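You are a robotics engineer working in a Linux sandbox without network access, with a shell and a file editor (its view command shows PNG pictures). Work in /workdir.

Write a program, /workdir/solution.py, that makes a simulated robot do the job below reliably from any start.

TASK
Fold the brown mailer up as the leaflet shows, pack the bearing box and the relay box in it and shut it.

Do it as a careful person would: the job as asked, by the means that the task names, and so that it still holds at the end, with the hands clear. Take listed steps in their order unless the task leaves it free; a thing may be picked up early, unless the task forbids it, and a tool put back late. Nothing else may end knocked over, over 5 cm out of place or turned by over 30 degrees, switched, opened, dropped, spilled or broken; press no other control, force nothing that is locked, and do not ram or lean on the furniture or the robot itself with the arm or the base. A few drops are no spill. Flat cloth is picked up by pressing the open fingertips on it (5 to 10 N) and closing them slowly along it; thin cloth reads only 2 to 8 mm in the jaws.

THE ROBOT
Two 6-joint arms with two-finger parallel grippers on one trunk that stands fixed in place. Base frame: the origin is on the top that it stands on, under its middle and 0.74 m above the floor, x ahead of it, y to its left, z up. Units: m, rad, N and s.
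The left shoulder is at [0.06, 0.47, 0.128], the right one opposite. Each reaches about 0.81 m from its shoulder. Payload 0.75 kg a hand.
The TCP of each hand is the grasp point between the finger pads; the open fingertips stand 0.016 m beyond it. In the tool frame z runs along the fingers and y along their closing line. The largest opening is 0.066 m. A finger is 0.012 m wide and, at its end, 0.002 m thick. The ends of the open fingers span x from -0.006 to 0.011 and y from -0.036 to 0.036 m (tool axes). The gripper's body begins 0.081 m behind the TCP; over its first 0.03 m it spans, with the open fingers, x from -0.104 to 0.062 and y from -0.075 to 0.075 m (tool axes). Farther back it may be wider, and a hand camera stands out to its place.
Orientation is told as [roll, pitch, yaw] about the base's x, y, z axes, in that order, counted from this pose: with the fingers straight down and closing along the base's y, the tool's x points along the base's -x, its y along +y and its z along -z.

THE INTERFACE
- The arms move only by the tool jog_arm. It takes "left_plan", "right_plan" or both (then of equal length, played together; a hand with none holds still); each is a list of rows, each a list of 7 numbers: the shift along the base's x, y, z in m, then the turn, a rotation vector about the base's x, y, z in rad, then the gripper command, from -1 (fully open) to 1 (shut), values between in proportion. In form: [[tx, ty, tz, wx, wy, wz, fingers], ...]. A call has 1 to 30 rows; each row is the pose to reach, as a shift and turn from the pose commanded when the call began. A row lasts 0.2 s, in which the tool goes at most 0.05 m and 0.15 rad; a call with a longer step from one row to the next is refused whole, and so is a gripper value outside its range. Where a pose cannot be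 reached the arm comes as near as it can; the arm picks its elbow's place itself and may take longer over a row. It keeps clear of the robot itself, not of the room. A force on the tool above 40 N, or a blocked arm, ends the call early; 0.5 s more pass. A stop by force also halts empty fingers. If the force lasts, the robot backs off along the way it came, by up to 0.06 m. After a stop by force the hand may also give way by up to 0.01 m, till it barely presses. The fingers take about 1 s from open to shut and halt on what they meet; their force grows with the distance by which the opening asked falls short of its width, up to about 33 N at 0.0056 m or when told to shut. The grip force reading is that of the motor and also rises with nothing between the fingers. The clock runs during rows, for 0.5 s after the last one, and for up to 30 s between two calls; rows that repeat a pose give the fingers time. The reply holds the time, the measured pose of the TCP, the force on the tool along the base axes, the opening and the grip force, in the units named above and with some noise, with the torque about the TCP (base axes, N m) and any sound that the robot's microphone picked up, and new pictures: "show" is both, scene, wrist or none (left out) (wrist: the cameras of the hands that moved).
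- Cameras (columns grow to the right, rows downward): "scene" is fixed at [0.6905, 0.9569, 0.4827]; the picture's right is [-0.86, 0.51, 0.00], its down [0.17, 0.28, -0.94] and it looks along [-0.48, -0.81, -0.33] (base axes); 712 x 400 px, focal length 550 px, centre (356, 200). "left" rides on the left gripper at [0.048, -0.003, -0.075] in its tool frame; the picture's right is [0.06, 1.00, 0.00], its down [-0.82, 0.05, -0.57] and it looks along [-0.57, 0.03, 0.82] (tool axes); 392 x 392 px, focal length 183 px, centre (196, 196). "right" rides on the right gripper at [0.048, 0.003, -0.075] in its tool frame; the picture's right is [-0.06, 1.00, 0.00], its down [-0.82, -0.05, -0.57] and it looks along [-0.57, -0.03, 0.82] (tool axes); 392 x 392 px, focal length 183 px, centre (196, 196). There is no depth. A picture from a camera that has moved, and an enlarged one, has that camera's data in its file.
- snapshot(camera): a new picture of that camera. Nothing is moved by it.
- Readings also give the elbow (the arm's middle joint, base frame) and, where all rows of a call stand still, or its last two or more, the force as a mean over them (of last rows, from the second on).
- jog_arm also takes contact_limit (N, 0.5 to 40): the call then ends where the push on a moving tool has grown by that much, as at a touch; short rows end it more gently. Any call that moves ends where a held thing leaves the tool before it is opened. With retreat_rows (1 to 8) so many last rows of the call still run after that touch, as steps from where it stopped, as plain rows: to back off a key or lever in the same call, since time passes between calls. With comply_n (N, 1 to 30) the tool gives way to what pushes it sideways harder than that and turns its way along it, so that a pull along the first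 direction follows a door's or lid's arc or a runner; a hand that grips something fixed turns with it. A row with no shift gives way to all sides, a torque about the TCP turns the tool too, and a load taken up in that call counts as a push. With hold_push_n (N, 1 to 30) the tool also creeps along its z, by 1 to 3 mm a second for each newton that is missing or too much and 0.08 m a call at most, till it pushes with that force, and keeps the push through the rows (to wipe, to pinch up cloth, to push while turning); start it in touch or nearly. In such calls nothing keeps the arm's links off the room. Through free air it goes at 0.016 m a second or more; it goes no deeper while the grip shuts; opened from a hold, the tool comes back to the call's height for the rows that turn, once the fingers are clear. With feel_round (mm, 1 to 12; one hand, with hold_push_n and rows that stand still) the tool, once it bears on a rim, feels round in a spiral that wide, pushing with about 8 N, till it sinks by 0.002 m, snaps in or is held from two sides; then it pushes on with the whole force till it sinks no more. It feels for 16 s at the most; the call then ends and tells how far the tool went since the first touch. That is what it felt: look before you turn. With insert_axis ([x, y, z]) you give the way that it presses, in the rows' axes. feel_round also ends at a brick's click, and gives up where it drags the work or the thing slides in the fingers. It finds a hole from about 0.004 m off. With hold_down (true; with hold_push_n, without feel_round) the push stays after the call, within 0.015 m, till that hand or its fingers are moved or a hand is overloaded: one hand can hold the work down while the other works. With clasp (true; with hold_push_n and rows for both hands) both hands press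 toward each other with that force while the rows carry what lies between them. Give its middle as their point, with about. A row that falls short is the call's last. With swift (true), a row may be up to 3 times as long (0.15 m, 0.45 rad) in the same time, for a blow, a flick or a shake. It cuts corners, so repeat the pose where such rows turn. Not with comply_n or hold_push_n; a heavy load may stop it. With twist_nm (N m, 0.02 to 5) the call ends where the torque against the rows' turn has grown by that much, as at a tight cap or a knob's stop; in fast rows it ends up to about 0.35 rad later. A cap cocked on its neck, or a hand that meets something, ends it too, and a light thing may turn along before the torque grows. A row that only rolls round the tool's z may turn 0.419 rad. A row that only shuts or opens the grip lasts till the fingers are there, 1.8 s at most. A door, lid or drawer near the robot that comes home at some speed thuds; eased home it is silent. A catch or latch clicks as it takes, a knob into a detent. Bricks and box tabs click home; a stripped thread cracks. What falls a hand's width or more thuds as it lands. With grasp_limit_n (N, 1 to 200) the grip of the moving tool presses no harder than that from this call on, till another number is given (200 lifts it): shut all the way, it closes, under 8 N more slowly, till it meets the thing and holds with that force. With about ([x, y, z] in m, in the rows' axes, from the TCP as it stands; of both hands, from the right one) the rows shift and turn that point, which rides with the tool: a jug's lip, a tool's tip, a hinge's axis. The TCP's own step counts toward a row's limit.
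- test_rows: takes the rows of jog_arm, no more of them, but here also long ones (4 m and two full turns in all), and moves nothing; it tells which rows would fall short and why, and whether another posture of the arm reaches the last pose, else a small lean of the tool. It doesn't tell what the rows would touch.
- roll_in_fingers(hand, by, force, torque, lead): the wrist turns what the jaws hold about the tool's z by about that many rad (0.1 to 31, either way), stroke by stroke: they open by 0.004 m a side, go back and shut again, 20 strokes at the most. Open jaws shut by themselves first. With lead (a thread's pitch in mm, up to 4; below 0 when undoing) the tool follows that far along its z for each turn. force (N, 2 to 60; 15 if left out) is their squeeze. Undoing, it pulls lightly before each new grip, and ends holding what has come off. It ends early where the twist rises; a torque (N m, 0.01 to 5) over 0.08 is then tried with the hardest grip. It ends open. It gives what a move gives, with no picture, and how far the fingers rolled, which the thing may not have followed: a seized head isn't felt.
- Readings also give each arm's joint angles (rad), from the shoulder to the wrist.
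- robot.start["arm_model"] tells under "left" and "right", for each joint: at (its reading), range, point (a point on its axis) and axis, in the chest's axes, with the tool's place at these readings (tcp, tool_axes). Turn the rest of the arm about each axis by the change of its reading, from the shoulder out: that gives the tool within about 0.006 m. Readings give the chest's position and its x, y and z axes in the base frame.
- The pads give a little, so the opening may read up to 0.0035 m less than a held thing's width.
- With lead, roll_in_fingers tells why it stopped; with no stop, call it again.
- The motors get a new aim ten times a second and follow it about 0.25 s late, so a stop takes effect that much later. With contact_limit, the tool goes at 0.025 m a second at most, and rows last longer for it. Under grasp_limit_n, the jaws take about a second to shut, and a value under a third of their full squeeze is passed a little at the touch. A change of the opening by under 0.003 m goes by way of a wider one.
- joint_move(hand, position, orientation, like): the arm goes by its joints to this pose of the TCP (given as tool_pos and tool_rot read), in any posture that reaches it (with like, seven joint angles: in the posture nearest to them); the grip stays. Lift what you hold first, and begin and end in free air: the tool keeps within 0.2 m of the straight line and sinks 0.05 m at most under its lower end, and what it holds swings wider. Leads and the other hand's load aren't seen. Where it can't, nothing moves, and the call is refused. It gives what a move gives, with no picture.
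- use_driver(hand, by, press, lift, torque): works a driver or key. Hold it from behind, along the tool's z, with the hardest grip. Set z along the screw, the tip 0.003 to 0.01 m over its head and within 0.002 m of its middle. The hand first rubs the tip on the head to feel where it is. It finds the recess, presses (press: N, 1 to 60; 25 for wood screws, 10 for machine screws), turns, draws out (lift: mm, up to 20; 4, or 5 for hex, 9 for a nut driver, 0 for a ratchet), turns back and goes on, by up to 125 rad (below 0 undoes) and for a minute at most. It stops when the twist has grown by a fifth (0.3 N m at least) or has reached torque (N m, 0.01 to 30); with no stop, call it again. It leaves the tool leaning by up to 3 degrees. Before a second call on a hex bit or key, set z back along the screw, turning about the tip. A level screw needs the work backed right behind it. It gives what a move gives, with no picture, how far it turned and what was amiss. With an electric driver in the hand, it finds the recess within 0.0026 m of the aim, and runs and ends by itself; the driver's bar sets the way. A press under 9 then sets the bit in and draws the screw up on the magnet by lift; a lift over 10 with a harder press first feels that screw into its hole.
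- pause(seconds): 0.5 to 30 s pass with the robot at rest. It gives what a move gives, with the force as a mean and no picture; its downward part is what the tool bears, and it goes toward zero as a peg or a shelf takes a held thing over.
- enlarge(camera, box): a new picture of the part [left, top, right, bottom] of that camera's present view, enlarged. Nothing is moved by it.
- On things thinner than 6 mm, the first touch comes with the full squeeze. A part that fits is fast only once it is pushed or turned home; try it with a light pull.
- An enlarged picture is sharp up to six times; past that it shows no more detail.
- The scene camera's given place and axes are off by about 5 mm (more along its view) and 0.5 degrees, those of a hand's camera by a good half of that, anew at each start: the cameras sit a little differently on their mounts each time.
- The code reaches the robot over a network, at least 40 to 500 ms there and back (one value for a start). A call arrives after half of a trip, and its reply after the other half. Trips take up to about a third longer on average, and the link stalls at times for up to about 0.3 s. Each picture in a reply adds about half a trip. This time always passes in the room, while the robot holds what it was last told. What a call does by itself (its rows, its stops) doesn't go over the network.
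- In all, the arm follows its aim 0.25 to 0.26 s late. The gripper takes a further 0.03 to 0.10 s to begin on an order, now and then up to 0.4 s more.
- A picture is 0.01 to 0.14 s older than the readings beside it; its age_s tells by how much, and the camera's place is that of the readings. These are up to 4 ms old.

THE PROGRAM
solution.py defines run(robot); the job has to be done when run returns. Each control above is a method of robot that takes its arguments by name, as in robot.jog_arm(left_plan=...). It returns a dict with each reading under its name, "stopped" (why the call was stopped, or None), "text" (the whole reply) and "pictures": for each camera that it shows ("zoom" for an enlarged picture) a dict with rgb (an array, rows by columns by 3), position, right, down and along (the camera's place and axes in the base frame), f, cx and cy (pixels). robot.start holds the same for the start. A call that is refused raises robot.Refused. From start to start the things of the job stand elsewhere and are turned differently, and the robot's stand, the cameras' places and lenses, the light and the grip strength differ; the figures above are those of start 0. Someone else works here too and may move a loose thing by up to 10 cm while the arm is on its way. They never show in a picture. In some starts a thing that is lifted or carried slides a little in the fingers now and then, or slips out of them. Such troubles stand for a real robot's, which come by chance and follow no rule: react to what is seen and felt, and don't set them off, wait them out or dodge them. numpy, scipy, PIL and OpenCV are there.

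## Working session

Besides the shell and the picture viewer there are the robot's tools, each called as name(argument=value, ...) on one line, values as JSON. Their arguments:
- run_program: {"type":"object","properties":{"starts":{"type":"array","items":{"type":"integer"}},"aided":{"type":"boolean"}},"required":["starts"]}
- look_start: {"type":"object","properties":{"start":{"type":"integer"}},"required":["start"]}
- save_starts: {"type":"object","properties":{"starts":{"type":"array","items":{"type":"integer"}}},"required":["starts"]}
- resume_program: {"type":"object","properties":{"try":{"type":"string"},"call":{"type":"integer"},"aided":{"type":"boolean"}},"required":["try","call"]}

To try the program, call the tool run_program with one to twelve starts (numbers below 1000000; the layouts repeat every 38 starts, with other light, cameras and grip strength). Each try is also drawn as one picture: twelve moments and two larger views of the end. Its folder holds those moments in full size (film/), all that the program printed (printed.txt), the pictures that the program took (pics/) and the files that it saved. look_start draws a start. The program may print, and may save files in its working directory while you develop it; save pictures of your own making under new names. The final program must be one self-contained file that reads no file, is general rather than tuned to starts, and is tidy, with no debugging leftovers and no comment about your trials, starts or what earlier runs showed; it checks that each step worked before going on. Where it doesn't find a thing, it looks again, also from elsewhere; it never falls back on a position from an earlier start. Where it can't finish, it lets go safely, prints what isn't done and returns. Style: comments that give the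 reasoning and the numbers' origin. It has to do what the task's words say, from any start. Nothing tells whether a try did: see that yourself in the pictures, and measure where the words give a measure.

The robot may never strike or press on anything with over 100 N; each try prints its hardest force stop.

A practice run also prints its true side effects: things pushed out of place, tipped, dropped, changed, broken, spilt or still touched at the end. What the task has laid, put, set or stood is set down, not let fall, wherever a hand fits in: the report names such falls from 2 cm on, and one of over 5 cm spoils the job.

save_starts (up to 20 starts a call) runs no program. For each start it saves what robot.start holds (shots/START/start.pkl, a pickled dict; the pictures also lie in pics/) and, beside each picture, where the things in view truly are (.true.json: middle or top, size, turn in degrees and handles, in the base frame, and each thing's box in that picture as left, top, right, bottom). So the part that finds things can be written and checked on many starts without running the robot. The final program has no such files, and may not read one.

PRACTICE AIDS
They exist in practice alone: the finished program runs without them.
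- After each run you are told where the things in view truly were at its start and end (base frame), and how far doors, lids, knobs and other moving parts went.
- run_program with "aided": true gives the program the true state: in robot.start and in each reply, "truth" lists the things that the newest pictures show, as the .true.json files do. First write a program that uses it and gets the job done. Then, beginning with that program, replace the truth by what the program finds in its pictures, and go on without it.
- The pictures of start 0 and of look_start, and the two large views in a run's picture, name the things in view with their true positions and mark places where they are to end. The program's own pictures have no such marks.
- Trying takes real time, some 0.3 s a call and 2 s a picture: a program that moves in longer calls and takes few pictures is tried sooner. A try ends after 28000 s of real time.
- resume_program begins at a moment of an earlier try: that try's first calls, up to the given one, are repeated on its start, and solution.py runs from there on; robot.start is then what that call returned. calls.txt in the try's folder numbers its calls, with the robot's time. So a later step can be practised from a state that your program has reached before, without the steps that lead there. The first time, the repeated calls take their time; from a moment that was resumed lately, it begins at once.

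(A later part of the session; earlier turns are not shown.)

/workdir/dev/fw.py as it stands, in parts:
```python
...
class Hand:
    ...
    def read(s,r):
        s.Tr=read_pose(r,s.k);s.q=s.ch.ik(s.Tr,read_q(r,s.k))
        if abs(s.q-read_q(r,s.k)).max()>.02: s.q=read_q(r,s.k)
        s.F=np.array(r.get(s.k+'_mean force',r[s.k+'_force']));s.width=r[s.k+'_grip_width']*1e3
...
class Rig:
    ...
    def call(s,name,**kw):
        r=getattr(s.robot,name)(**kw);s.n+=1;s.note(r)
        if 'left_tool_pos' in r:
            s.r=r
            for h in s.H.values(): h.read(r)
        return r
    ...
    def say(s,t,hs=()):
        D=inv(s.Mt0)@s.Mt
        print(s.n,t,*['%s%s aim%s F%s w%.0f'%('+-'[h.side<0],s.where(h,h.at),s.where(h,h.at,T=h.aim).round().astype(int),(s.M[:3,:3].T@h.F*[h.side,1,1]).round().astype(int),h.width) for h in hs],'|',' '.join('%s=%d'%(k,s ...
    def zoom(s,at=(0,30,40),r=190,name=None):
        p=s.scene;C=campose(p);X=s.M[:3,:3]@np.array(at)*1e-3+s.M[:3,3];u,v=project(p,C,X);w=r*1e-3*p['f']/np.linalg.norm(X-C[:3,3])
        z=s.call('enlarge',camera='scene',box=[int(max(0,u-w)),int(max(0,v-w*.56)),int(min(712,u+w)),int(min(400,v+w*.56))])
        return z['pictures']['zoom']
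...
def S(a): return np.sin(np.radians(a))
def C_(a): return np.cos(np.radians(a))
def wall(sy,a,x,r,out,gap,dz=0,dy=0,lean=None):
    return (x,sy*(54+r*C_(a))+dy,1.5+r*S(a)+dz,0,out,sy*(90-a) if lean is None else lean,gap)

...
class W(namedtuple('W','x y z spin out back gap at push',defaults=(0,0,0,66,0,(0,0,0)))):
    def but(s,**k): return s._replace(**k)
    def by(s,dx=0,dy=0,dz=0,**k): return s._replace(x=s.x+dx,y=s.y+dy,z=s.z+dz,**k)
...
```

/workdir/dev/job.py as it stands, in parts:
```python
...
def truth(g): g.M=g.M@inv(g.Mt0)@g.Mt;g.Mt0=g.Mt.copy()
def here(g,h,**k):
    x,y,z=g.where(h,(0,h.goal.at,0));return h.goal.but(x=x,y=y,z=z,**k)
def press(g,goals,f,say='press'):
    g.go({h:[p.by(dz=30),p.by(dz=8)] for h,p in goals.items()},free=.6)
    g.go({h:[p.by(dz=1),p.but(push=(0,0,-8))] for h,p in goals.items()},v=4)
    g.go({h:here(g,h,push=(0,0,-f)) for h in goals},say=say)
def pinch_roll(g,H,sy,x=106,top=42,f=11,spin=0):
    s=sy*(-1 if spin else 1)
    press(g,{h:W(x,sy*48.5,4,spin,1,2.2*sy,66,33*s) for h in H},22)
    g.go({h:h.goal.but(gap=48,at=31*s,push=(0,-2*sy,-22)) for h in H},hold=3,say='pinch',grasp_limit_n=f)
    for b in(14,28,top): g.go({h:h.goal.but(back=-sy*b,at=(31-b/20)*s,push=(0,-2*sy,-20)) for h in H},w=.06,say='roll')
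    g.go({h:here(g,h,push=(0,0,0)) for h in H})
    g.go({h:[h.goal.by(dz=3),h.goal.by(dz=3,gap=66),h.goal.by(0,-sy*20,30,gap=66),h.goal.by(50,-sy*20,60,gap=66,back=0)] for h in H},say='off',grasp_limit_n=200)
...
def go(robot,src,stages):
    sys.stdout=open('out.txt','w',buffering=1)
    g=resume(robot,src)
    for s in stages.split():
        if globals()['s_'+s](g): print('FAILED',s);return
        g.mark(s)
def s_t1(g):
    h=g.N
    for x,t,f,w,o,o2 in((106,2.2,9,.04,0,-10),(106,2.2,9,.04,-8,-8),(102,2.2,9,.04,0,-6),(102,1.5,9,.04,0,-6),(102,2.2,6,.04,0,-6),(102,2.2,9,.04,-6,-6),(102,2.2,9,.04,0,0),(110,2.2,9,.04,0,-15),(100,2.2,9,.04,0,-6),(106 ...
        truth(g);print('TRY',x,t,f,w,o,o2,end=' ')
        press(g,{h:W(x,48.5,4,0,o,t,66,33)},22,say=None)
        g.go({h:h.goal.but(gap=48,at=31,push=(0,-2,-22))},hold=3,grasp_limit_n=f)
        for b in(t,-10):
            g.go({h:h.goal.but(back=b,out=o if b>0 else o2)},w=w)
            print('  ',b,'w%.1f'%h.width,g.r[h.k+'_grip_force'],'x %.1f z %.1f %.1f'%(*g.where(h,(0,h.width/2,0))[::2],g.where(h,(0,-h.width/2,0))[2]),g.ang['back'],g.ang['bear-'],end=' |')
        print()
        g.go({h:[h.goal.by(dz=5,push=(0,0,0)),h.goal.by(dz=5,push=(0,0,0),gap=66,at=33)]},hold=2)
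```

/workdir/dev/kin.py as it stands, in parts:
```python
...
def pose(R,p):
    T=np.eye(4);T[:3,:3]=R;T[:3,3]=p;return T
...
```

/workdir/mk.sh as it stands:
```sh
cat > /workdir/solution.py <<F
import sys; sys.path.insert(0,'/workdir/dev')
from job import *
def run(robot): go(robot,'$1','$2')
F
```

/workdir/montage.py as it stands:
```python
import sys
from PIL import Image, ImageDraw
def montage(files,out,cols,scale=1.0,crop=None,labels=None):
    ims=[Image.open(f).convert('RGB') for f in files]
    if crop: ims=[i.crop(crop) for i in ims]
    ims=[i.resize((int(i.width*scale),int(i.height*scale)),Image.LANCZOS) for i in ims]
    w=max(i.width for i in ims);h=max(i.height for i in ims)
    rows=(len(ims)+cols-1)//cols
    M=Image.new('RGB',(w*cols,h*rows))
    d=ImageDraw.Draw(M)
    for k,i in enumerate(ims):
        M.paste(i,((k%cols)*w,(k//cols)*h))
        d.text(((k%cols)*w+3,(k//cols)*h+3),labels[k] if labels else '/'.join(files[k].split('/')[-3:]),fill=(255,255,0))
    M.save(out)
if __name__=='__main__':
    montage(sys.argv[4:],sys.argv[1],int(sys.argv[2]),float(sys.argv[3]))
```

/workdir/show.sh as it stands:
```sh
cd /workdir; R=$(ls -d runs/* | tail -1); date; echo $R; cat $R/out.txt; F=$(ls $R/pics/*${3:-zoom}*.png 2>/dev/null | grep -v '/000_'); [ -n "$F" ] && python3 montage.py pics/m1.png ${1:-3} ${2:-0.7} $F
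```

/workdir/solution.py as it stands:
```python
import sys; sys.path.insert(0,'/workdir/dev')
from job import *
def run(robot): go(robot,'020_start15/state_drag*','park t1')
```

```bash
cd /workdir; sh show.sh 3 0.7
```

```text
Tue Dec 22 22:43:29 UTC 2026
runs/027_start15
MARK park 16 30.3
TRY 106 2.2 9 0.04 0 -10    2.2 w61.4 8.6 x 106.9 z 3.1 0.8 0.3 0.7 |   -10 w60.8 7.4 x 107.0 z 3.9 14.2 9.5 15.9 |
TRY 106 2.2 9 0.04 -8 -8    2.2 w61.8 8.1 x 106.3 z 3.8 1.4 0.1 1.9 |   -10 w61.4 7.4 x 106.2 z 3.9 14.1 9.8 16.0 |
TRY 102 2.2 9 0.04 0 -6    2.2 w62.4 7.8 x 104.5 z 3.2 0.8 0.2 2.5 |   -10 w62.1 7.3 x 104.2 z 3.7 14.0 10.1 17.1 |
TRY 102 1.5 9 0.04 0 -6    1.5 w60.2 8.1 x 104.4 z 3.1 1.3 0.1 3.0 |   -10 w47.7 0.0 x 103.8 z 3.8 12.1 0.2 3.4 |
TRY 102 2.2 6 0.04 0 -6    2.2 w61.1 5.4 x 102.9 z 3.2 0.9 0.3 3.7 |   -10 w60.8 5.3 x 102.6 z 3.8 13.9 10.4 17.1 |
TRY 102 2.2 9 0.04 -6 -6    2.2 w60.8 7.3 x 102.3 z 3.5 1.2 0.1 3.5 |   -10 w60.5 8.3 x 102.4 z 3.7 13.8 11.0 15.4 |
TRY 102 2.2 9 0.04 0 0    2.2 w60.8 8.2 x 103.0 z 3.2 0.7 0.2 3.7 |   -10 w60.5 7.1 x 102.9 z 3.3 13.5 10.6 16.9 |
TRY 110 2.2 9 0.04 0 -15    2.2 w61.1 7.8 x 112.1 z 3.1 0.7 0.1 3.7 |   -10 w60.8 7.3 x 110.5 z 4.4 14.5 8.3 17.9 |
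TRY 100 2.2 9 0.04 0 -6    2.2 w61.1 6.8 x 101.0 z 3.2 0.8 0.3 4.9 |   -10 w60.8 7.4 x 100.9 z 3.8 14.0 11.2 15.9 |
TRY 106 1.8 30 0.04 0 0    1.8 w56.3 17.5 x 106.6 z 3.0 1.3 0.5 4.6 |   -10 w56.0 17.0 x 106.6 z 3.2 12.7 10.1 14.2 |
MARK t1 87 130.4
```

```bash
cd /workdir; python3 - <<'E'
s=open('dev/job.py').read()
s=s[:s.index('def s_t1')]
a=s.index('def pinch_roll');b=s.index('def go(')
s=s[:a]+'''def pinch_roll(g,h,sy,x,y,top=42,f=7,o2=-6):
    for i in range(4):
        truth(g)
        press(g,{h:W(x,sy*y,4,0,0,2.4*sy,66,33*sy)},22,say=None)
        g.go({h:h.goal.but(gap=48,at=31*sy,push=(0,-2*sy,-22))},hold=3,say='pinch',grasp_limit_n=f)
        g.go({h:h.goal.but(back=-sy*14,out=o2)},w=.04,say='roll')
        if h.width>51: g.go({h:h.goal.but(back=-sy*top,at=29*sy,push=(0,-2*sy,-20))},w=.06,say='roll')
        if h.width>50: return True
        unpinch(g,h,sy)
def unpinch(g,h,sy,*more):
    p=here(g,h,push=(0,0,0));g.go({h:[p,p.by(dz=5),p.by(dz=5,gap=66),p.by(0,-sy*10,25,gap=66),*more]},say='off',grasp_limit_n=200)
def s_back(g):
    B,A=g.P,g.N
    g.go({A:W(190,70,70,0,10,25,50)},free=.5)
    if not pinch_roll(g,B,1,103,48.5): return True
    g.go({A:[W(*wall(1,45,175,35,25,50)),W(*wall(1,45,115,30,25,40))]},say='astride')
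    g.go({A:W(*wall(1,45,115,22,25,0))},hold=2,say='grip',grasp_limit_n=200)
    g.zoom((0,100,50),200)
    unpinch(g,B,1,W(170,-20,80,0,5))
    g.go({A:[W(*wall(1,t,115,22,25,0,dz=-1)) for t in np.linspace(45,70,5)]},say='up')
    M=g.M;g.M=pose(Rz(np.pi/2),[.21,0,0]);g.go({A:A.goal},v=10,say='moved');g.M=M;truth(g);g.say('rel',[A])
    g.zoom((0,50,70),230)
def scoop(g,A,sy,x=118,o=25):
    lo=W(x,sy*102,7,0,o,42*sy,44,-22*sy)
    g.go({A:[lo.by(0,sy*22,35),lo.by(0,sy*22)]},free=.6,say='beside')
    g.go({A:lo},v=10,say='under')
    g.go({A:[W(*wall(sy,48,x,36,o,14)),W(*wall(sy,48,x,22,o,14))]},v=5,say='astride')
    g.go({A:A.goal.but(gap=0)},hold=2,say='grip')
def s_front(g):
    B,A=g.P,g.N
    g.go({A:here(g,A,push=(0,0,-8))})
    if not pinch_roll(g,B,-1,55,50.5,o2=0): return True
    g.zoom((0,0,50),200)
    unpinch(g,B,-1);truth(g)
    scoop(g,B,-1,65,25)
    g.go({B:[W(*wall(-1,t,65,22,25,0),push=(0,0,-3)) for t in np.linspace(48,140,10)]},say='over')
    g.zoom((0,0,50),200)
    g.call('pause',seconds=10);g.say('held')
    g.go({B:[W(*wall(-1,t,65,22,25,0)) for t in np.linspace(140,90,6)]+[W(*wall(-1,85,65,22,25,40))]},hold=2,say='open')
    g.go({B:[W(*wall(-1,85,90,80,25,40)),W(180,-60,80,0,10,0,0)]},free=.5)
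'''+s[b:]
open('dev/job.py','w').write(s)
E
sh mk.sh '020_start15/state_drag*' 'back front'
```

```text
(no output)
```

resume_program(try="020_start15", call=14, aided=true)

```text
start 15: the program ran to its end; ended at 69 s after 25 calls; force stops 0; side effects: none; picture: runs/028_start15/film.png
truly, at the start (base frame, m): brown mailer middle [0.168, -0.023, 0.002], turned 90.0 degrees; bearing box middle [0.031, -0.185, 0.008], turned 96.0 degrees; brown mailer inside top [0.164, -0.023, 0.003], turned 90.0 degrees; relay box middle [0.049, 0.185, 0.009], turned -166.0 degrees; brown mailer right front ear middle [0.25, 0.09, 0.002], turned to -0.0 degrees (shut 90.0, open 0.0); brown mailer front wall middle [0.251, -0.023, 0.002], turned to 0.0 degrees (shut 90.0, open 0.0); brown mailer left front ear middle [0.249, -0.137, 0.002], turned to -0.0 degrees (shut 90.0, open 0.0); brown mailer right outer wall middle [0.168, 0.1, 0.002], turned to -0.0 degrees (shut 90.0, open 0.0); brown mailer right wall top middle [0.168, 0.133, 0.002], turned to 0.0 degrees (shut 90.0, open 0.0); brown mailer left inner wall middle [0.167, -0.211, 0.002], turned to 0.0 degrees (shut 90.0, open 0.0); brown mailer right inner wall middle [0.168, 0.165, 0.002], turned to 0.0 degrees (shut 90.0, open 0.0); brown mailer left wall top middle [0.167, -0.179, 0.002], turned to 0.0 degrees (shut 90.0, open 0.0); brown mailer left outer wall middle [0.167, -0.146, 0.002], turned to -0.0 degrees (shut 90.0, open 0.0); brown mailer right back ear middle [0.086, 0.091, 0.002], turned to 0.0 degrees (shut 90.0, open 0.0); brown mailer back wall middle [0.084, -0.023, 0.002], turned to -0.0 degrees (shut 90.0, open 0.0); brown mailer left back ear middle [0.085,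 -0.137, 0.002], turned to 0.0 degrees (shut 90.0, open 0.0)
truly, at the end (base frame, m): brown mailer middle [0.314, 0.001, 0.002], turned 90.0 degrees; bearing box middle [0.031, -0.185, 0.008], turned 96.0 degrees; brown mailer inside top [0.31, 0.001, 0.003], turned 90.0 degrees; relay box middle [0.049, 0.185, 0.009], turned -166.0 degrees; brown mailer right back ear middle [0.232, 0.114, 0.002], turned to 0.3 degrees (shut 90.0, open 0.0); brown mailer right outer wall middle [0.314, 0.124, 0.002], turned to 0.0 degrees (shut 90.0, open 0.0); brown mailer right wall top middle [0.313, 0.157, 0.002], turned to 0.5 degrees (shut 90.0, open 0.0); brown mailer right inner wall middle [0.313, 0.189, 0.002], turned to -0.0 degrees (shut 90.0, open 0.0); brown mailer back wall middle [0.231, 0.001, 0.002], turned to 0.0 degrees (shut 90.0, open 0.0); brown mailer left inner wall middle [0.316, -0.187, 0.002], turned to -0.0 degrees (shut 90.0, open 0.0); brown mailer left back ear middle [0.233, -0.113, 0.002], turned to 0.2 degrees (shut 90.0, open 0.0); brown mailer right lid wing middle [0.148, 0.104, 0.002], turned to 0.3 degrees (shut 90.0, open 0.0); brown mailer left wall top middle [0.315, -0.155, 0.002], turned to 0.6 degrees (shut 90.0, open 0.0); brown mailer left outer wall middle [0.315, -0.122, 0.002], turned to 0.1 degrees (shut 90.0, open 0.0); brown mailer right front ear middle [0.396, 0.116, 0.002], turned to 0.1 degrees (shut 90.0, open 0.0); brown mailer left lid wing middle [0.149, -0.103, 0.002], turned to 0.1 degrees (shut 90.0, open 0.0)
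truly, parts that move: brown mailer right front ear turns from 90 (shut) to 0 (open) degrees: -0 at the start, -0 to 0.1 on the way, 0.1 at the end; brown mailer front wall turns from 90 (shut) to 0 (open) degrees: 0 at the start, 0 to 0.1 on the way, 0.1 at the end; brown mailer left front ear turns from 90 (shut) to 0 (open) degrees: -0 at the start, -0 to 0.1 on the way, 0.1 at the end; brown mailer right outer wall turns from 90 (shut) to 0 (open) degrees: -0 at the start, -0 to 0.3 on the way, 0 at the end; brown mailer right wall top turns from 90 (shut) to 0 (open) degrees: 0 at the start, 0 to 0.5 on the way, 0.5 at the end; brown mailer left inner wall turns from 90 (shut) to 0 (open) degrees: 0 at the start, 0 to 0 on the way, -0 at the end; brown mailer right inner wall turns from 90 (shut) to 0 (open) degrees: 0 at the start, 0 to 0 on the way, -0 at the end; brown mailer left wall top turns from 90 (shut) to 0 (open) degrees: 0 at the start, 0 to 0.7 on the way, 0.6 at the end
```

```bash
cd /workdir; sh show.sh 2 0.8
```

```text
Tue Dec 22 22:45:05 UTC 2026
runs/028_start15
19 pinch +[104.5  48.4   5.1] aim[104  47   5] F[ 9  8 22] w64 |  | M [1 1] 0 t0
20 roll +[103.9  39.6   4.1] aim[104  47   5] F[ 7  5 21] w46 |  | M [ 1 -1] 1 t0
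21 off +[105.8  27.3  27.7] aim[104  30  29] F[ 0 -1 -7] w66 |  | M [ 1 -1] 0 t0
25 pinch +[103.8  48.9   5.1] aim[103  48   5] F[ 8  7 23] w63 |  | M [0 0] 0 t0
26 roll +[103.6  41.5   4.3] aim[103  48   5] F[10  9 22] w48 |  | M [ 0 -1] 0 t0
27 off +[103.8  31.4  26.2] aim[104  31  29] F[ 0 -1 -7] w66 |  | M [-1 -1] 0 t0
31 pinch +[103.8  49.    5. ] aim[103  48   5] F[ 5  6 22] w62 |  | M [1 0] 0 t0
32 roll +[103.5  41.9   4.2] aim[103  48   5] F[ 9  8 22] w48 |  | M [1 0] 0 t0
33 off +[106.   30.6  26. ] aim[103  32  29] F[ 0  1 -7] w66 |  | M [1 0] 0 t0
37 pinch +[106.9  50.2   5. ] aim[104  48   5] F[10  8 20] w63 |  | M [2 2] 0 t0
38 roll +[106.5  41.7   4. ] aim[104  48   5] F[10  7 20] w46 |  | M [2 1] 1 t0
39 off +[108.5  31.6  26.6] aim[107  32  29] F[ 0  1 -7] w66 |  | M [2 1] 0 t0
FAILED back
```

View /workdir/pics/m1.png

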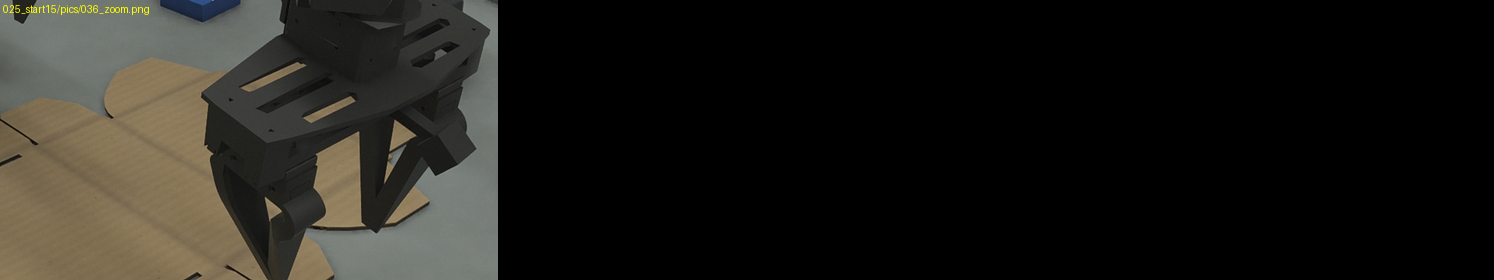

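```bash
cd /workdir; python3 - <<'E'
s=open('dev/job.py').read()
a=s.index('def pinch_roll');b=s.index('def go(')
s=s[:a]+'''def pinch_up(g,h,edge,y,margin=4,top=40,f=7):
    for i in range(3):
        truth(g)
        press(g,{h:W(edge+margin-66,y,4,90,2.3,0,66,-33)},20,say=None)
        g.go({h:h.goal.but(gap=46,at=-31,push=(-2,0,-20))},hold=3,say='pinch',grasp_limit_n=f)
        g.go({h:h.goal.but(out=-top,at=-29,push=(-2,0,-18))},w=.06,say='roll')
        ok=h.width>50
        p=here(g,h,push=(0,0,0));g.go({h:[p,p.by(dz=5),p.by(dz=5,gap=66),p.by(0,0,30,gap=66)]},say='off',grasp_limit_n=200)
        if ok: return True
def scoop_x(g,h,hinge,L,y,a0,lam,back,deep):
    def at(a,d,push): return W(hinge+L*C_(a)+1.5-d*S(lam),y,L*S(a)-d*C_(lam),90,lam,back,56,28,push)
    d=(L*S(a0)-5)/C_(lam);p=at(a0,d,(0,0,0))
    g.go({h:[p.by(12,0,45),p.by(12,0,0)]},free=.6,say='beside')
    g.go({h:[at(a,d,(-3*C_(a),0,0)) for a in np.linspace(a0,90-lam,8)]},v=6,say='arc')
    g.go({h:[at(90-lam,deep,(0,0,0)),at(90-lam,deep,(0,0,0)).but(gap=0,at=1.5)]},v=6,hold=2,say='grip')
def about_x(p,y0,a,turn=1):
    dy,dz=p.y-y0,p.z-1.5
    return p.but(y=y0+dy*C_(a)-dz*S(a),z=1.5+dy*S(a)+dz*C_(a),back=p.back-a*turn)
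def s_back(g):
    B,A=g.P,g.N
    g.go({A:W(170,0,70,45,10,0,50)},free=.5)
    if not pinch_up(g,B,133,177): return True
    g.go({B:W(150,165,60,90,10,20,56)});truth(g)
    press(g,{A:W(45,30,4,90,0,-25,50)},20)
    scoop_x(g,B,82.3,50.7,168,20,15,35,28)
    g.zoom((50,100,50),170)
    p=B.goal
    for a in(30,60,85): g.go({B:[about_x(p,54,t,.9) for t in np.linspace(a-25,a,4)]},say='raise')
    g.zoom((0,70,90),230)
    g.go({B:[about_x(p,54,t,.9) for t in np.linspace(85,40,6)]});g.go({B:[B.goal.but(gap=50),B.goal.by(20,0,50,gap=50),W(190,60,150,45,10,0,50)]},say='let go')
    g.go({A:[A.goal.but(push=(0,0,0)),A.goal.by(dz=25,push=(0,0,0)),W(180,20,60,30,15,0,50)]});truth(g)
def s_hold(g):
    B,A=g.P,g.N
    g.go({A:[W(*wall(1,45,180,35,25,50)),W(*wall(1,45,115,30,25,36))]},say='astride')
    g.go({A:W(*wall(1,45,115,22,25,0))},hold=2,say='grip')
    g.go({A:[W(*wall(1,t,115,22,25,0,dz=-1)) for t in np.linspace(45,70,5)]},say='up')
    M=g.M;g.M=pose(Rz(np.pi/2),[.21,0,0]);g.go({A:A.goal},v=10,say='moved');g.M=M;truth(g);g.say('rel',[A])
    g.zoom((0,50,70),230)
'''+s[b:]
open('dev/job.py','w').write(s)
E
sh mk.sh '020_start15/state_drag*' 'back hold'; sed -i 's/; F=/; rm -f pics\/m1.png; F=/' show.sh
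```

```text
(no output)
```

resume_program(try="020_start15", call=14, aided=true)

```text
start 15: the program ran to its end; ended at 90 s after 30 calls; force stops 0; side effects: spares mailer on the floor; picture: runs/029_start15/film.png
truly, at the start (base frame, m): brown mailer middle [0.168, -0.023, 0.002], turned 90.0 degrees; bearing box middle [0.031, -0.185, 0.008], turned 96.0 degrees; brown mailer inside top [0.164, -0.023, 0.003], turned 90.0 degrees; relay box middle [0.049, 0.185, 0.009], turned -166.0 degrees; brown mailer right front ear middle [0.25, 0.09, 0.002], turned to -0.0 degrees (shut 90.0, open 0.0); brown mailer front wall middle [0.251, -0.023, 0.002], turned to 0.0 degrees (shut 90.0, open 0.0); brown mailer left front ear middle [0.249, -0.137, 0.002], turned to -0.0 degrees (shut 90.0, open 0.0); brown mailer right outer wall middle [0.168, 0.1, 0.002], turned to -0.0 degrees (shut 90.0, open 0.0); brown mailer right wall top middle [0.168, 0.133, 0.002], turned to 0.0 degrees (shut 90.0, open 0.0); brown mailer left inner wall middle [0.167, -0.211, 0.002], turned to 0.0 degrees (shut 90.0, open 0.0); brown mailer right inner wall middle [0.168, 0.165, 0.002], turned to 0.0 degrees (shut 90.0, open 0.0); brown mailer left wall top middle [0.167, -0.179, 0.002], turned to 0.0 degrees (shut 90.0, open 0.0); brown mailer left outer wall middle [0.167, -0.146, 0.002], turned to -0.0 degrees (shut 90.0, open 0.0); brown mailer right back ear middle [0.086, 0.091, 0.002], turned to 0.0 degrees (shut 90.0, open 0.0); brown mailer back wall middle [0.084, -0.023, 0.002], turned to -0.0 degrees (shut 90.0, open 0.0); brown mailer left back ear middle [0.085, -0.137, 0.002], turned to 0.0 degrees (shut 90.0, open 0.0)
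truly, at the end (base frame, m): brown mailer middle [0.581, -0.138, -0.725], turned 75.0 degrees; bearing box middle [0.031, -0.185, 0.008], turned 96.0 degrees; relay box middle [0.049, 0.185, 0.009], turned -166.0 degrees; leaflet middle [-0.25, -0.046, 0.133], turned 85.0 degrees
truly, parts that move: brown mailer right front ear turns from 90 (shut) to 0 (open) degrees: -0 at the start, -0 to 0.1 on the way, 0.1 at the end; brown mailer front wall turns from 90 (shut) to 0 (open) degrees: 0 at the start, 0 to 0.1 on the way, 0.1 at the end; brown mailer left front ear turns from 90 (shut) to 0 (open) degrees: -0 at the start, -0 to 0.1 on the way, 0.1 at the end; brown mailer right outer wall turns from 90 (shut) to 0 (open) degrees: -0 at the start, -0 to 0.1 on the way, 0.1 at the end; brown mailer right wall top turns from 90 (shut) to 0 (open) degrees: 0 at the start, 0 to 0.5 on the way, 0.5 at the end; brown mailer left inner wall turns from 90 (shut) to 0 (open) degrees: 0 at the start, 0 to 0 on the way, -0 at the end; brown mailer right inner wall turns from 90 (shut) to 0 (open) degrees: 0 at the start, 0 to 0 on the way, -0 at the end; brown mailer left wall top turns from 90 (shut) to 0 (open) degrees: 0 at the start, 0 to 0.7 on the way, 0.6 at the end
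```

```bash
cd /workdir; sh show.sh 3 0.7
```

```text
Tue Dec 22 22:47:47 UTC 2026
runs/029_start15
19 pinch +[ 73.9 177.8   4.3] aim[ 72 178   4] F[13  2 24] w61 |  | M [2 1] 0 t0
20 roll +[ 65.7 176.3   6.1] aim[ 72 178   4] F[20  4 27] w57 | wing+=50 | M [-4  0] 0 t0
  !! 21 ['stopped in row 2 (left hand): the held thing left the tool; the commanded pose is now the measured one']
21 off +[ 64.4 176.4   2.6] aim[ 64 176   3] F[-15  -2   5] w45 | wing+=20 | M [-8 -1] 1 t0
25 press -[44.6 29.8  5.2] aim[45 30  5] F[16 10 23] w50 | wing+=20 | M [0 0] 0 t0
26 beside +[138.3 168.    5.9] aim[140 168   5] F[-1  1  8] w56 | wing+=20 | M [0 0] 0 t0
27 arc +[ 94.5 168.3  33.9] aim[ 94 168  37] F[14 -1  0] w56 | wing+=74 | M [0 0] 0 t0
28 grip +[ 90.5 166.2  20. ] aim[ 90 168  22] F[-13   2   0] w3 | wing+=73 | M [ 0 -1] 0 t0
30 raise +[ 93.6 146.7  68. ] aim[ 90 143  76] F[  2   3 -10] w3 | back=9 wing+=77 | M [ 0 -4] -2 t12
31 raise +[ 94.3  96.1 106.1] aim[ 90  93 110] F[17 11 -2] w3 | back=14 lid=6 wing+=77 | M [ -5 -13] -4 t28
32 raise +[ 92.7  40.4 116.3] aim[ 90  44 117] F[10 10 -2] w2 | lid=3 wing+=73 | M [-11  -6] -3 t66
35 let go +[191.3  59.9 147.7] aim[190  60 150] F[-10  -7   0] w50 | back=-2 lid=-1 wing+=47 | M [-8 10] -1 t88
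  !! 36 ['heard: thud']
MARK back 37 74.2
  posture right [0.0, 2.11, 0.12]
38 astride -[114.9  76.   20.5] aim[115  75  23] F[6 5 3] w36 |  | M [0 0] 0 t175
39 grip -[114.6  68.9  16.2] aim[115  70  17] F[6 5 5] w0 |  | M [0 0] 0 t175
  !! 40 ["right hand out of reach, approached as far as the arm can: row 3 (row 3: the arm can't take that pose from this posture; short by 0.004 m and 0.017 rad)"]
  posture right [0.28, 1.98, 0.03]
40 up -[111.3  61.1  20. ] aim[115  62  21] F[-4  0 -3] w0 |  | M [0 0] 0 t175
  posture right [0.01, 1.98, 0.14]
42 moved -[96.6 71.7 26.2] aim[115  62  21] F[ 9 -3  2] w0 |  | M [0 0] 0 t175
42 rel -[ 72.3 431.9  26.2] aim[ 87 417  21] F[ 8 -5  2] w0 |  | M [0 0] 0 t175
MARK hold 44 90.3
```

View /workdir/pics/m1.png

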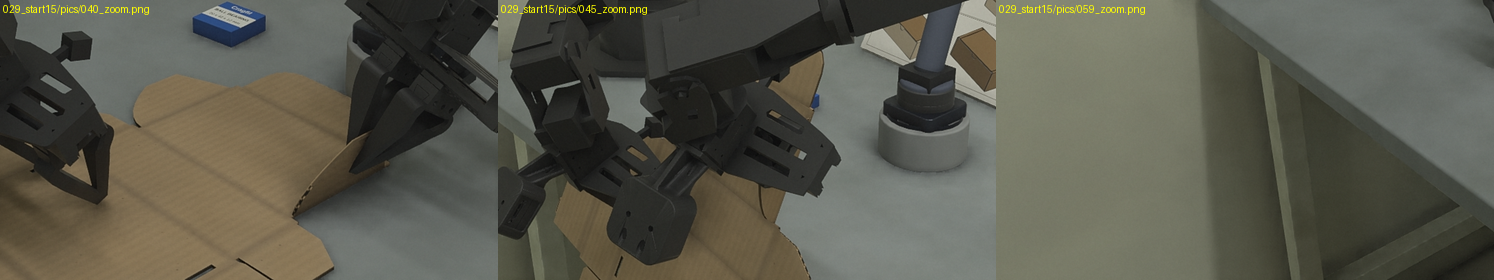

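```bash
cd /workdir && ls && ls dev && cat dev/fw.py && cat mk.sh show.sh
```

```text
dev
mk.sh
montage.py
ortho.py
pics
runs
shots
show.sh
solution.py
start0
__pycache__
blank.py
cal1.py
cal2.py
fw.py
ident.py
ident2.py
ident3.py
ident4.py
job.py
kin.py
lay.py
lay2.py
probe1.py
from blank import *
import pickle,glob,os,time
np.set_printoptions(precision=1,suppress=True,linewidth=200)
TIP=np.array([.0025,0,.016])
def grav(ch,q):
    T,P,A=ch.fk(q,True)
    ms=[(1,.8,(P[1]+P[2])/2+(P[2]-P[1])*.2),(2,.75,(P[2]+P[4])/2),(5,.9,P[4]+T[:3,2]*.09-T[:3,0]*.01)]
    return np.array([sum(np.cross(c-P[i],[0,0,-9.81*m])@A[i] for j,m,c in ms if j>=i) for i in range(6)])
KG=np.array([0,2.8,2.,12,8,0])*1e-3;FR=np.array([3,9,8,4.5,4.7,3.5])*1e-3
class Hand:
    at=(0,0,0)
    def __init__(s,start,k):
        s.k=k;s.ch=Chain(start,k);s.off=np.zeros(6);s.mount=np.eye(4);s.gap=66.;s.side=1
        s.read(start); s.sync()
    def sag(s,q): return KG*grav(s.ch,q)
    def read(s,r):
        s.Tr=read_pose(r,s.k);s.q=s.ch.ik(s.Tr,read_q(r,s.k))
        if abs(s.q-read_q(r,s.k)).max()>.02: s.q=read_q(r,s.k)
        s.F=np.array(r.get(s.k+'_mean force',r[s.k+'_force']));s.width=r[s.k+'_grip_width']*1e3
    def sync(s):
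        s.cmd=s.ch.fk(s.q-.8*s.sag(s.q)); s.aim=s.true();s.qa=s.q.copy();s.lead=np.zeros(6);s.nfree=0
    def true(s): return s.ch.fk(s.q+s.off)
    def command(s,T):
        q=s.ch.ik(T,s.qa+s.off)-s.off; s.lead=np.clip(s.lead+5*(q-s.qa),-FR,FR);s.qa=q
        if (q<s.ch.range[:,0]+.03).any() or (q>s.ch.range[:,1]-.03).any(): raise RuntimeError('limit %s %s'%(s.k,q))
        s.worst=np.minimum(getattr(s,'worst',q),q)
        return s.ch.fk(q+s.lead-s.sag(q))
def ori(side,spin=0,out=0,back=0):
    R=rv(np.radians([-back,0,0]))@rv(np.radians([0,out,0]))@Rz(np.radians(spin))@np.diag([1.,-1,-1])
    return R if side>0 else np.diag([-1.,1,1])@R@np.diag([1.,-1,1])
def blend(A,B,t):
    R=rv(logR(B[:3,:3]@A[:3,:3].T)*t)@A[:3,:3]
    a=A[:3,3]+A[:3,:3]@TIP;b=B[:3,3]+B[:3,:3]@TIP
    return pose(R,a+(b-a)*t-R@TIP)
NAMES={'front wall':'front','back wall':'back','lid':'lid','tuck flap':'flap'}
for a,b in(('right','+'),('left','-')):
    for c,d in(('front ear','fear'),('back ear','bear'),('lid wing','wing'),('outer wall','outer'),('wall top','top'),('inner wall','inner')): NAMES[a+' '+c]=d+b
class Rig:
    def __init__(s,robot):
        s.robot=robot;st=robot.start;s.n=0;s.r=st
        s.H={k:Hand(st,k) for k in('left','right')};s.scene=dict(st['pictures']['scene']);s.scene.pop('rgb')
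        s.ang={};s.things={};s.note(st);s.M=s.Mt.copy();s.Mt0=s.Mt.copy();s.sides()
    def sides(s):
        for h in s.H.values(): h.side=int(np.sign(s.M[:3,0]@(h.ch.pt[0]-s.M[:3,3])))
        s.P,s.N=sorted(s.H.values(),key=lambda h:-h.side)
    def __getstate__(s): return {k:v for k,v in s.__dict__.items() if k not in('robot','r')}
    def note(s,r):
        s.fresh=[]
        for t in r.get('truth',[]):
            n=t['name'].replace('brown mailer ','')
            if n in NAMES: s.ang[NAMES[n]]=t['now'];s.fresh.append(NAMES[n])
            else: s.things[n]=t
            if n=='brown mailer': s.Mt=pose(Rz(np.radians(t['yaw'])),[*t['centre'][:2],0])
    def call(s,name,**kw):
        r=getattr(s.robot,name)(**kw);s.n+=1;s.note(r)
        if 'left_tool_pos' in r:
            s.r=r
            for h in s.H.values(): h.read(r)
        return r
    def mark(s,name):
        r=s.call('pause',seconds=.5)
        pickle.dump(s,open('state_%s_%d.pkl'%(name,s.n),'wb'));print('MARK',name,s.n,r['time_s'])
    def T(s,h,x,y,z,spin=0,out=0,back=0,gap=None,at=(0,0,0)):
        R=s.M[:3,:3]@ori(h.side,spin,out,back);h.at=at
        p=s.M[:3,:3]@np.array([x*h.side,y,z])*1e-3+s.M[:3,3]
        return pose(R,p-R@(TIP+np.array(at)*[1e-3,1e-3*h.side,1e-3])),gap
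    def where(s,h,at=(0,0,0),T=None):
        T=inv(s.M)@(h.true() if T is None else T); return (T[:3,3]+T[:3,:3]@(TIP+np.array(at)*[1e-3,1e-3*h.side,1e-3]))*[1e3*h.side,1e3,1e3]
    def move(s,plans,v=25,w=.13,hold=0,show='none',say=None,free=False,**kw):
        seq={}
        for h,way in plans.items():
            A=h.aim;g=h.gap;L=[]
            for wp in way:
                B,g2=wp if isinstance(wp[0],np.ndarray) else s.T(h,*wp)
                g2=g if g2 is None else g2
                n=int(max(np.linalg.norm(B[:3,3]-A[:3,3])*1e3/v,np.linalg.norm(logR(B[:3,:3]@A[:3,:3].T))/w,abs(g2-g)/14)*.999)+1
                L+=[(blend(A,B,t),g+(g2-g)*t) for t in np.arange(1,n+1)/n];A=B;g=g2
            seq[h]=L
        n=max(map(len,seq.values()))+hold
        for h in seq: seq[h]+=[seq[h][-1]]*(n-len(seq[h]))
        for i in range(0,n,30):
            a={};last={}
            for h,L in seq.items():
                rows=[]
                for T,g in L[i:i+30]:
                    C=h.command(T);rows.append([*(C[:3,3]-h.cmd[:3,3]),*logR(C[:3,:3]@h.cmd[:3,:3].T),float(np.clip(1-g/33,-1,1))])
                a[h.k+'_plan']=np.round(rows,6).tolist();last[h]=(C,T,g)
            r=s.call('jog_arm',show=show if i+30>=n else 'none',**a,**kw)
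            for h in seq: h.cmd,h.aim,h.gap=last[h]
            extra=[l for l in r['text'].split('\n') if l.split(':')[0] not in r or not(l.startswith(('left_','right_','chest','time_s','stops so far')) or 'joints allow' in l)]
            with open('log.pkl','ab') as f: pickle.dump((s.n,a,{h.k:(h.cmd,h.off) for h in s.H.values()},{k:x for k,x in r.items() if k!='pictures'}),f)
            if r['stopped'] or extra: print('  !!',s.n,extra)
            if r['stopped']:
                for h in s.H.values(): h.sync()
                break
        for h in seq:
            if h.worst[1]<-.3 or h.worst[2]<.5 or h.worst[4]<.25: print('  posture',h.k,np.round(h.worst[[1,2,4]],2).tolist())
            h.worst=h.qa
            if free and not r['stopped'] and not extra:
                h.nfree+=1;h.cmd[:3,3]+=(h.true()[:3,3]-h.aim[:3,3])/min(h.nfree,5)
        if say is not None: s.say(say,list(plans))
        return r
    def say(s,t,hs=()):
        D=inv(s.Mt0)@s.Mt
        print(s.n,t,*['%s%s aim%s F%s w%.0f'%('+-'[h.side<0],s.where(h,h.at),s.where(h,h.at,T=h.aim).round().astype(int),(s.M[:3,:3].T@h.F*[h.side,1,1]).round().astype(int),h.width) for h in hs],'|',' '.join('%s=%d'%(k,s.ang[k]) for k in sorted(s.fresh) if abs(s.ang[k])>=1),'| M',(D[:2,3]*1e3).round().astype(int),'%.0f'%np.degrees(logR(D[:3,:3])[2]),'t%s'%s.things['brown mailer'].get('tilt'))
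    def zoom(s,at=(0,30,40),r=190,name=None):
        p=s.scene;C=campose(p);X=s.M[:3,:3]@np.array(at)*1e-3+s.M[:3,3];u,v=project(p,C,X);w=r*1e-3*p['f']/np.linalg.norm(X-C[:3,3])
        z=s.call('enlarge',camera='scene',box=[int(max(0,u-w)),int(max(0,v-w*.56)),int(min(712,u+w)),int(min(400,v+w*.56))])
        return z['pictures']['zoom']
    def calibrate(s):
        obs=[]
        for wp in[(170,0,130,70,5,-10),(130,10,100,40,25,15),(150,0,120,0,0,0),(130,-10,80,-35,20,-20),(150,0,110,-70,15,5)]:
            r=s.move({s.P:[wp],s.N:[wp]},hold=1,show='wrist',free=True)
            for h in s.H.values():
                p=r['pictures'][h.k];C0=campose(p);C,I,U,n,e,X=fitcam(p,s.M,C0);ok=abs(e)<.8
                obs.append(dict(h=h,q=h.q,F=inv(h.Tr)@C0,I=I[ok],U=U[ok],n=n[ok],p=p))
        X0=np.c_[OP,np.full(len(OP),TH)]*1e-3
        sig=np.array(([.015,.015,.015,.05,.05,.05]+[.002]*3+[.005]*3)*2+[.003,.003,.01])
        def un(y):
            x=y*sig;return {h:(x[12*i:12*i+6],pose(rv(x[12*i+9:12*i+12]),x[12*i+6:12*i+9])) for i,h in enumerate(s.H.values())},s.M@pose(Rz(x[26]),[x[24],x[25],0])
        def fn(y):
            c,M=un(y);X=X0@M[:3,:3].T+M[:3,3]
            return np.concatenate([((project(o['p'],o['h'].ch.fk(o['q']+c[o['h']][0])@o['F']@c[o['h']][1],X[o['I']])-o['U'])*o['n']).sum(1) for o in obs]+[y*2])
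        r=least_squares(fn,np.zeros(27));c,s.M=un(r.x)
        for h in c:
            h.off,h.mount=c[h];h.aim=h.true();print(h.k,h.off*1e3,h.mount[:3,3]*1e3)
        print('cal rms %.2f'%r.fun.std(),[len(o['I']) for o in obs])
def resume(robot,path):
    s=pickle.load(open(glob.glob('/workdir/runs/'+path)[0],'rb'));s.robot=robot;s.r=robot.start;s.note(robot.start)
    for h in s.H.values(): h.read(robot.start)
    return s
def retruth(s):
    s.M=s.M@inv(s.Mt0)@s.Mt; s.Mt0=s.Mt.copy()
Rig.retruth=retruth

def S(a): return np.sin(np.radians(a))
def C_(a): return np.cos(np.radians(a))
def wall(sy,a,x,r,out,gap,dz=0,dy=0,lean=None):
    return (x,sy*(54+r*C_(a))+dy,1.5+r*S(a)+dz,0,out,sy*(90-a) if lean is None else lean,gap)

# ---- second motion layer: goals with force feed-forward
from collections import namedtuple
class W(namedtuple('W','x y z spin out back gap at push',defaults=(0,0,0,66,0,(0,0,0)))):
    def but(s,**k): return s._replace(**k)
    def by(s,dx=0,dy=0,dz=0,**k): return s._replace(x=s.x+dx,y=s.y+dy,z=s.z+dz,**k)
COMP=np.array([20,3.8,4.,16,26,100])*1e-3
Hand.bias=np.zeros(3);Hand.wrench=np.zeros(6);Hand.goal=None
def command(s,T,wr):
    q=s.ch.ik(pose(T[:3,:3],T[:3,3]+s.bias),s.qa+s.off)-s.off; s.lead=np.clip(s.lead+5*(q-s.qa),-FR,FR);s.qa=q
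    if (q<s.ch.range[:,0]+.03).any() or (q>s.ch.range[:,1]-.03).any(): raise RuntimeError('limit %s %s'%(s.k,q.round(2).tolist()))
    s.worst=np.minimum(getattr(s,'worst',q),q)
    return s.ch.fk(q+s.lead-s.sag(q)+COMP*(s.ch.jac(q+s.off)[1].T@wr))
def go2(s,plans,v=25,w=.13,hold=0,show='none',say=None,free=0,**kw):
    seq={}
    for h,way in plans.items():
        A=h.aim;g=h.gap;wa=h.wrench;L=[]
        for p in([way] if isinstance(way,W) else way):
            B,_=s.T(h,*p[:7],(0,p.at,0));F=s.M[:3,:3]@(np.array(p.push)*[h.side,1,1]);wb=np.r_[F,np.cross(B[:3,:3]@(TIP+[0,p.at*1e-3*h.side,0]),F)]
            n=int(max(np.linalg.norm(B[:3,3]-A[:3,3])*1e3/v,np.linalg.norm(logR(B[:3,:3]@A[:3,:3].T))/w,abs(p.gap-g)/14,np.linalg.norm(wb-wa)/8)*.999)+1
            L+=[(blend(A,B,t),g+(p.gap-g)*t,wa+(wb-wa)*t) for t in np.arange(1,n+1)/n];A=B;g=p.gap;wa=wb;h.goal=p
        seq[h]=L
    n=max(map(len,seq.values()))+hold
    for h in seq: seq[h]+=[seq[h][-1]]*(n-len(seq[h]))
    for i in range(0,n,30):
        a={};last={}
        for h,L in seq.items():
            rows=[]
            for T,g,wr in L[i:i+30]:
                C=command(h,T,wr);rows.append([*(C[:3,3]-h.cmd[:3,3]),*logR(C[:3,:3]@h.cmd[:3,:3].T),float(np.clip(1-g/33,-1,1))])
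            a[h.k+'_plan']=np.round(rows,6).tolist();last[h]=(C,T,g,wr)
        r=s.call('jog_arm',show=show if i+30>=n else 'none',**a,**kw)
        for h in seq: h.cmd,h.aim,h.gap,h.wrench=last[h]
        extra=[l for l in r['text'].split('\n') if l.split(':')[0] not in r or not(l.startswith(('left_','right_','chest','time_s','stops so far')) or 'joints allow' in l)]
        with open('log.pkl','ab') as f: pickle.dump((s.n,a,{h.k:(h.cmd,h.off) for h in s.H.values()},{k:x for k,x in r.items() if k!='pictures'}),f)
        if r['stopped'] or extra: print('  !!',s.n,extra)
        if r['stopped']:
            for h in s.H.values(): h.sync();h.wrench=np.zeros(6);h.bias=np.zeros(3)
            break
    for h in seq:
        if h.worst[1]<-.3 or h.worst[2]<.5 or h.worst[4]<.25: print('  posture',h.k,np.round(h.worst[[1,2,4]],2).tolist())
        h.worst=h.qa
        if free and not r['stopped'] and not extra: h.bias=h.bias+free*(h.aim-h.true())[:3,3]
    if say is not None: s.say(say,list(plans))
    return r
Rig.go=go2
cat > /workdir/solution.py <<F
import sys; sys.path.insert(0,'/workdir/dev')
from job import *
def run(robot): go(robot,'$1','$2')
F
cd /workdir; R=$(ls -d runs/* | tail -1); date; echo $R; cat $R/out.txt; rm -f pics/m1.png; F=$(ls $R/pics/*${3:-zoom}*.png 2>/dev/null | grep -v '/000_'); [ -n "$F" ] && python3 montage.py pics/m1.png ${1:-3} ${2:-0.7} $F
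```

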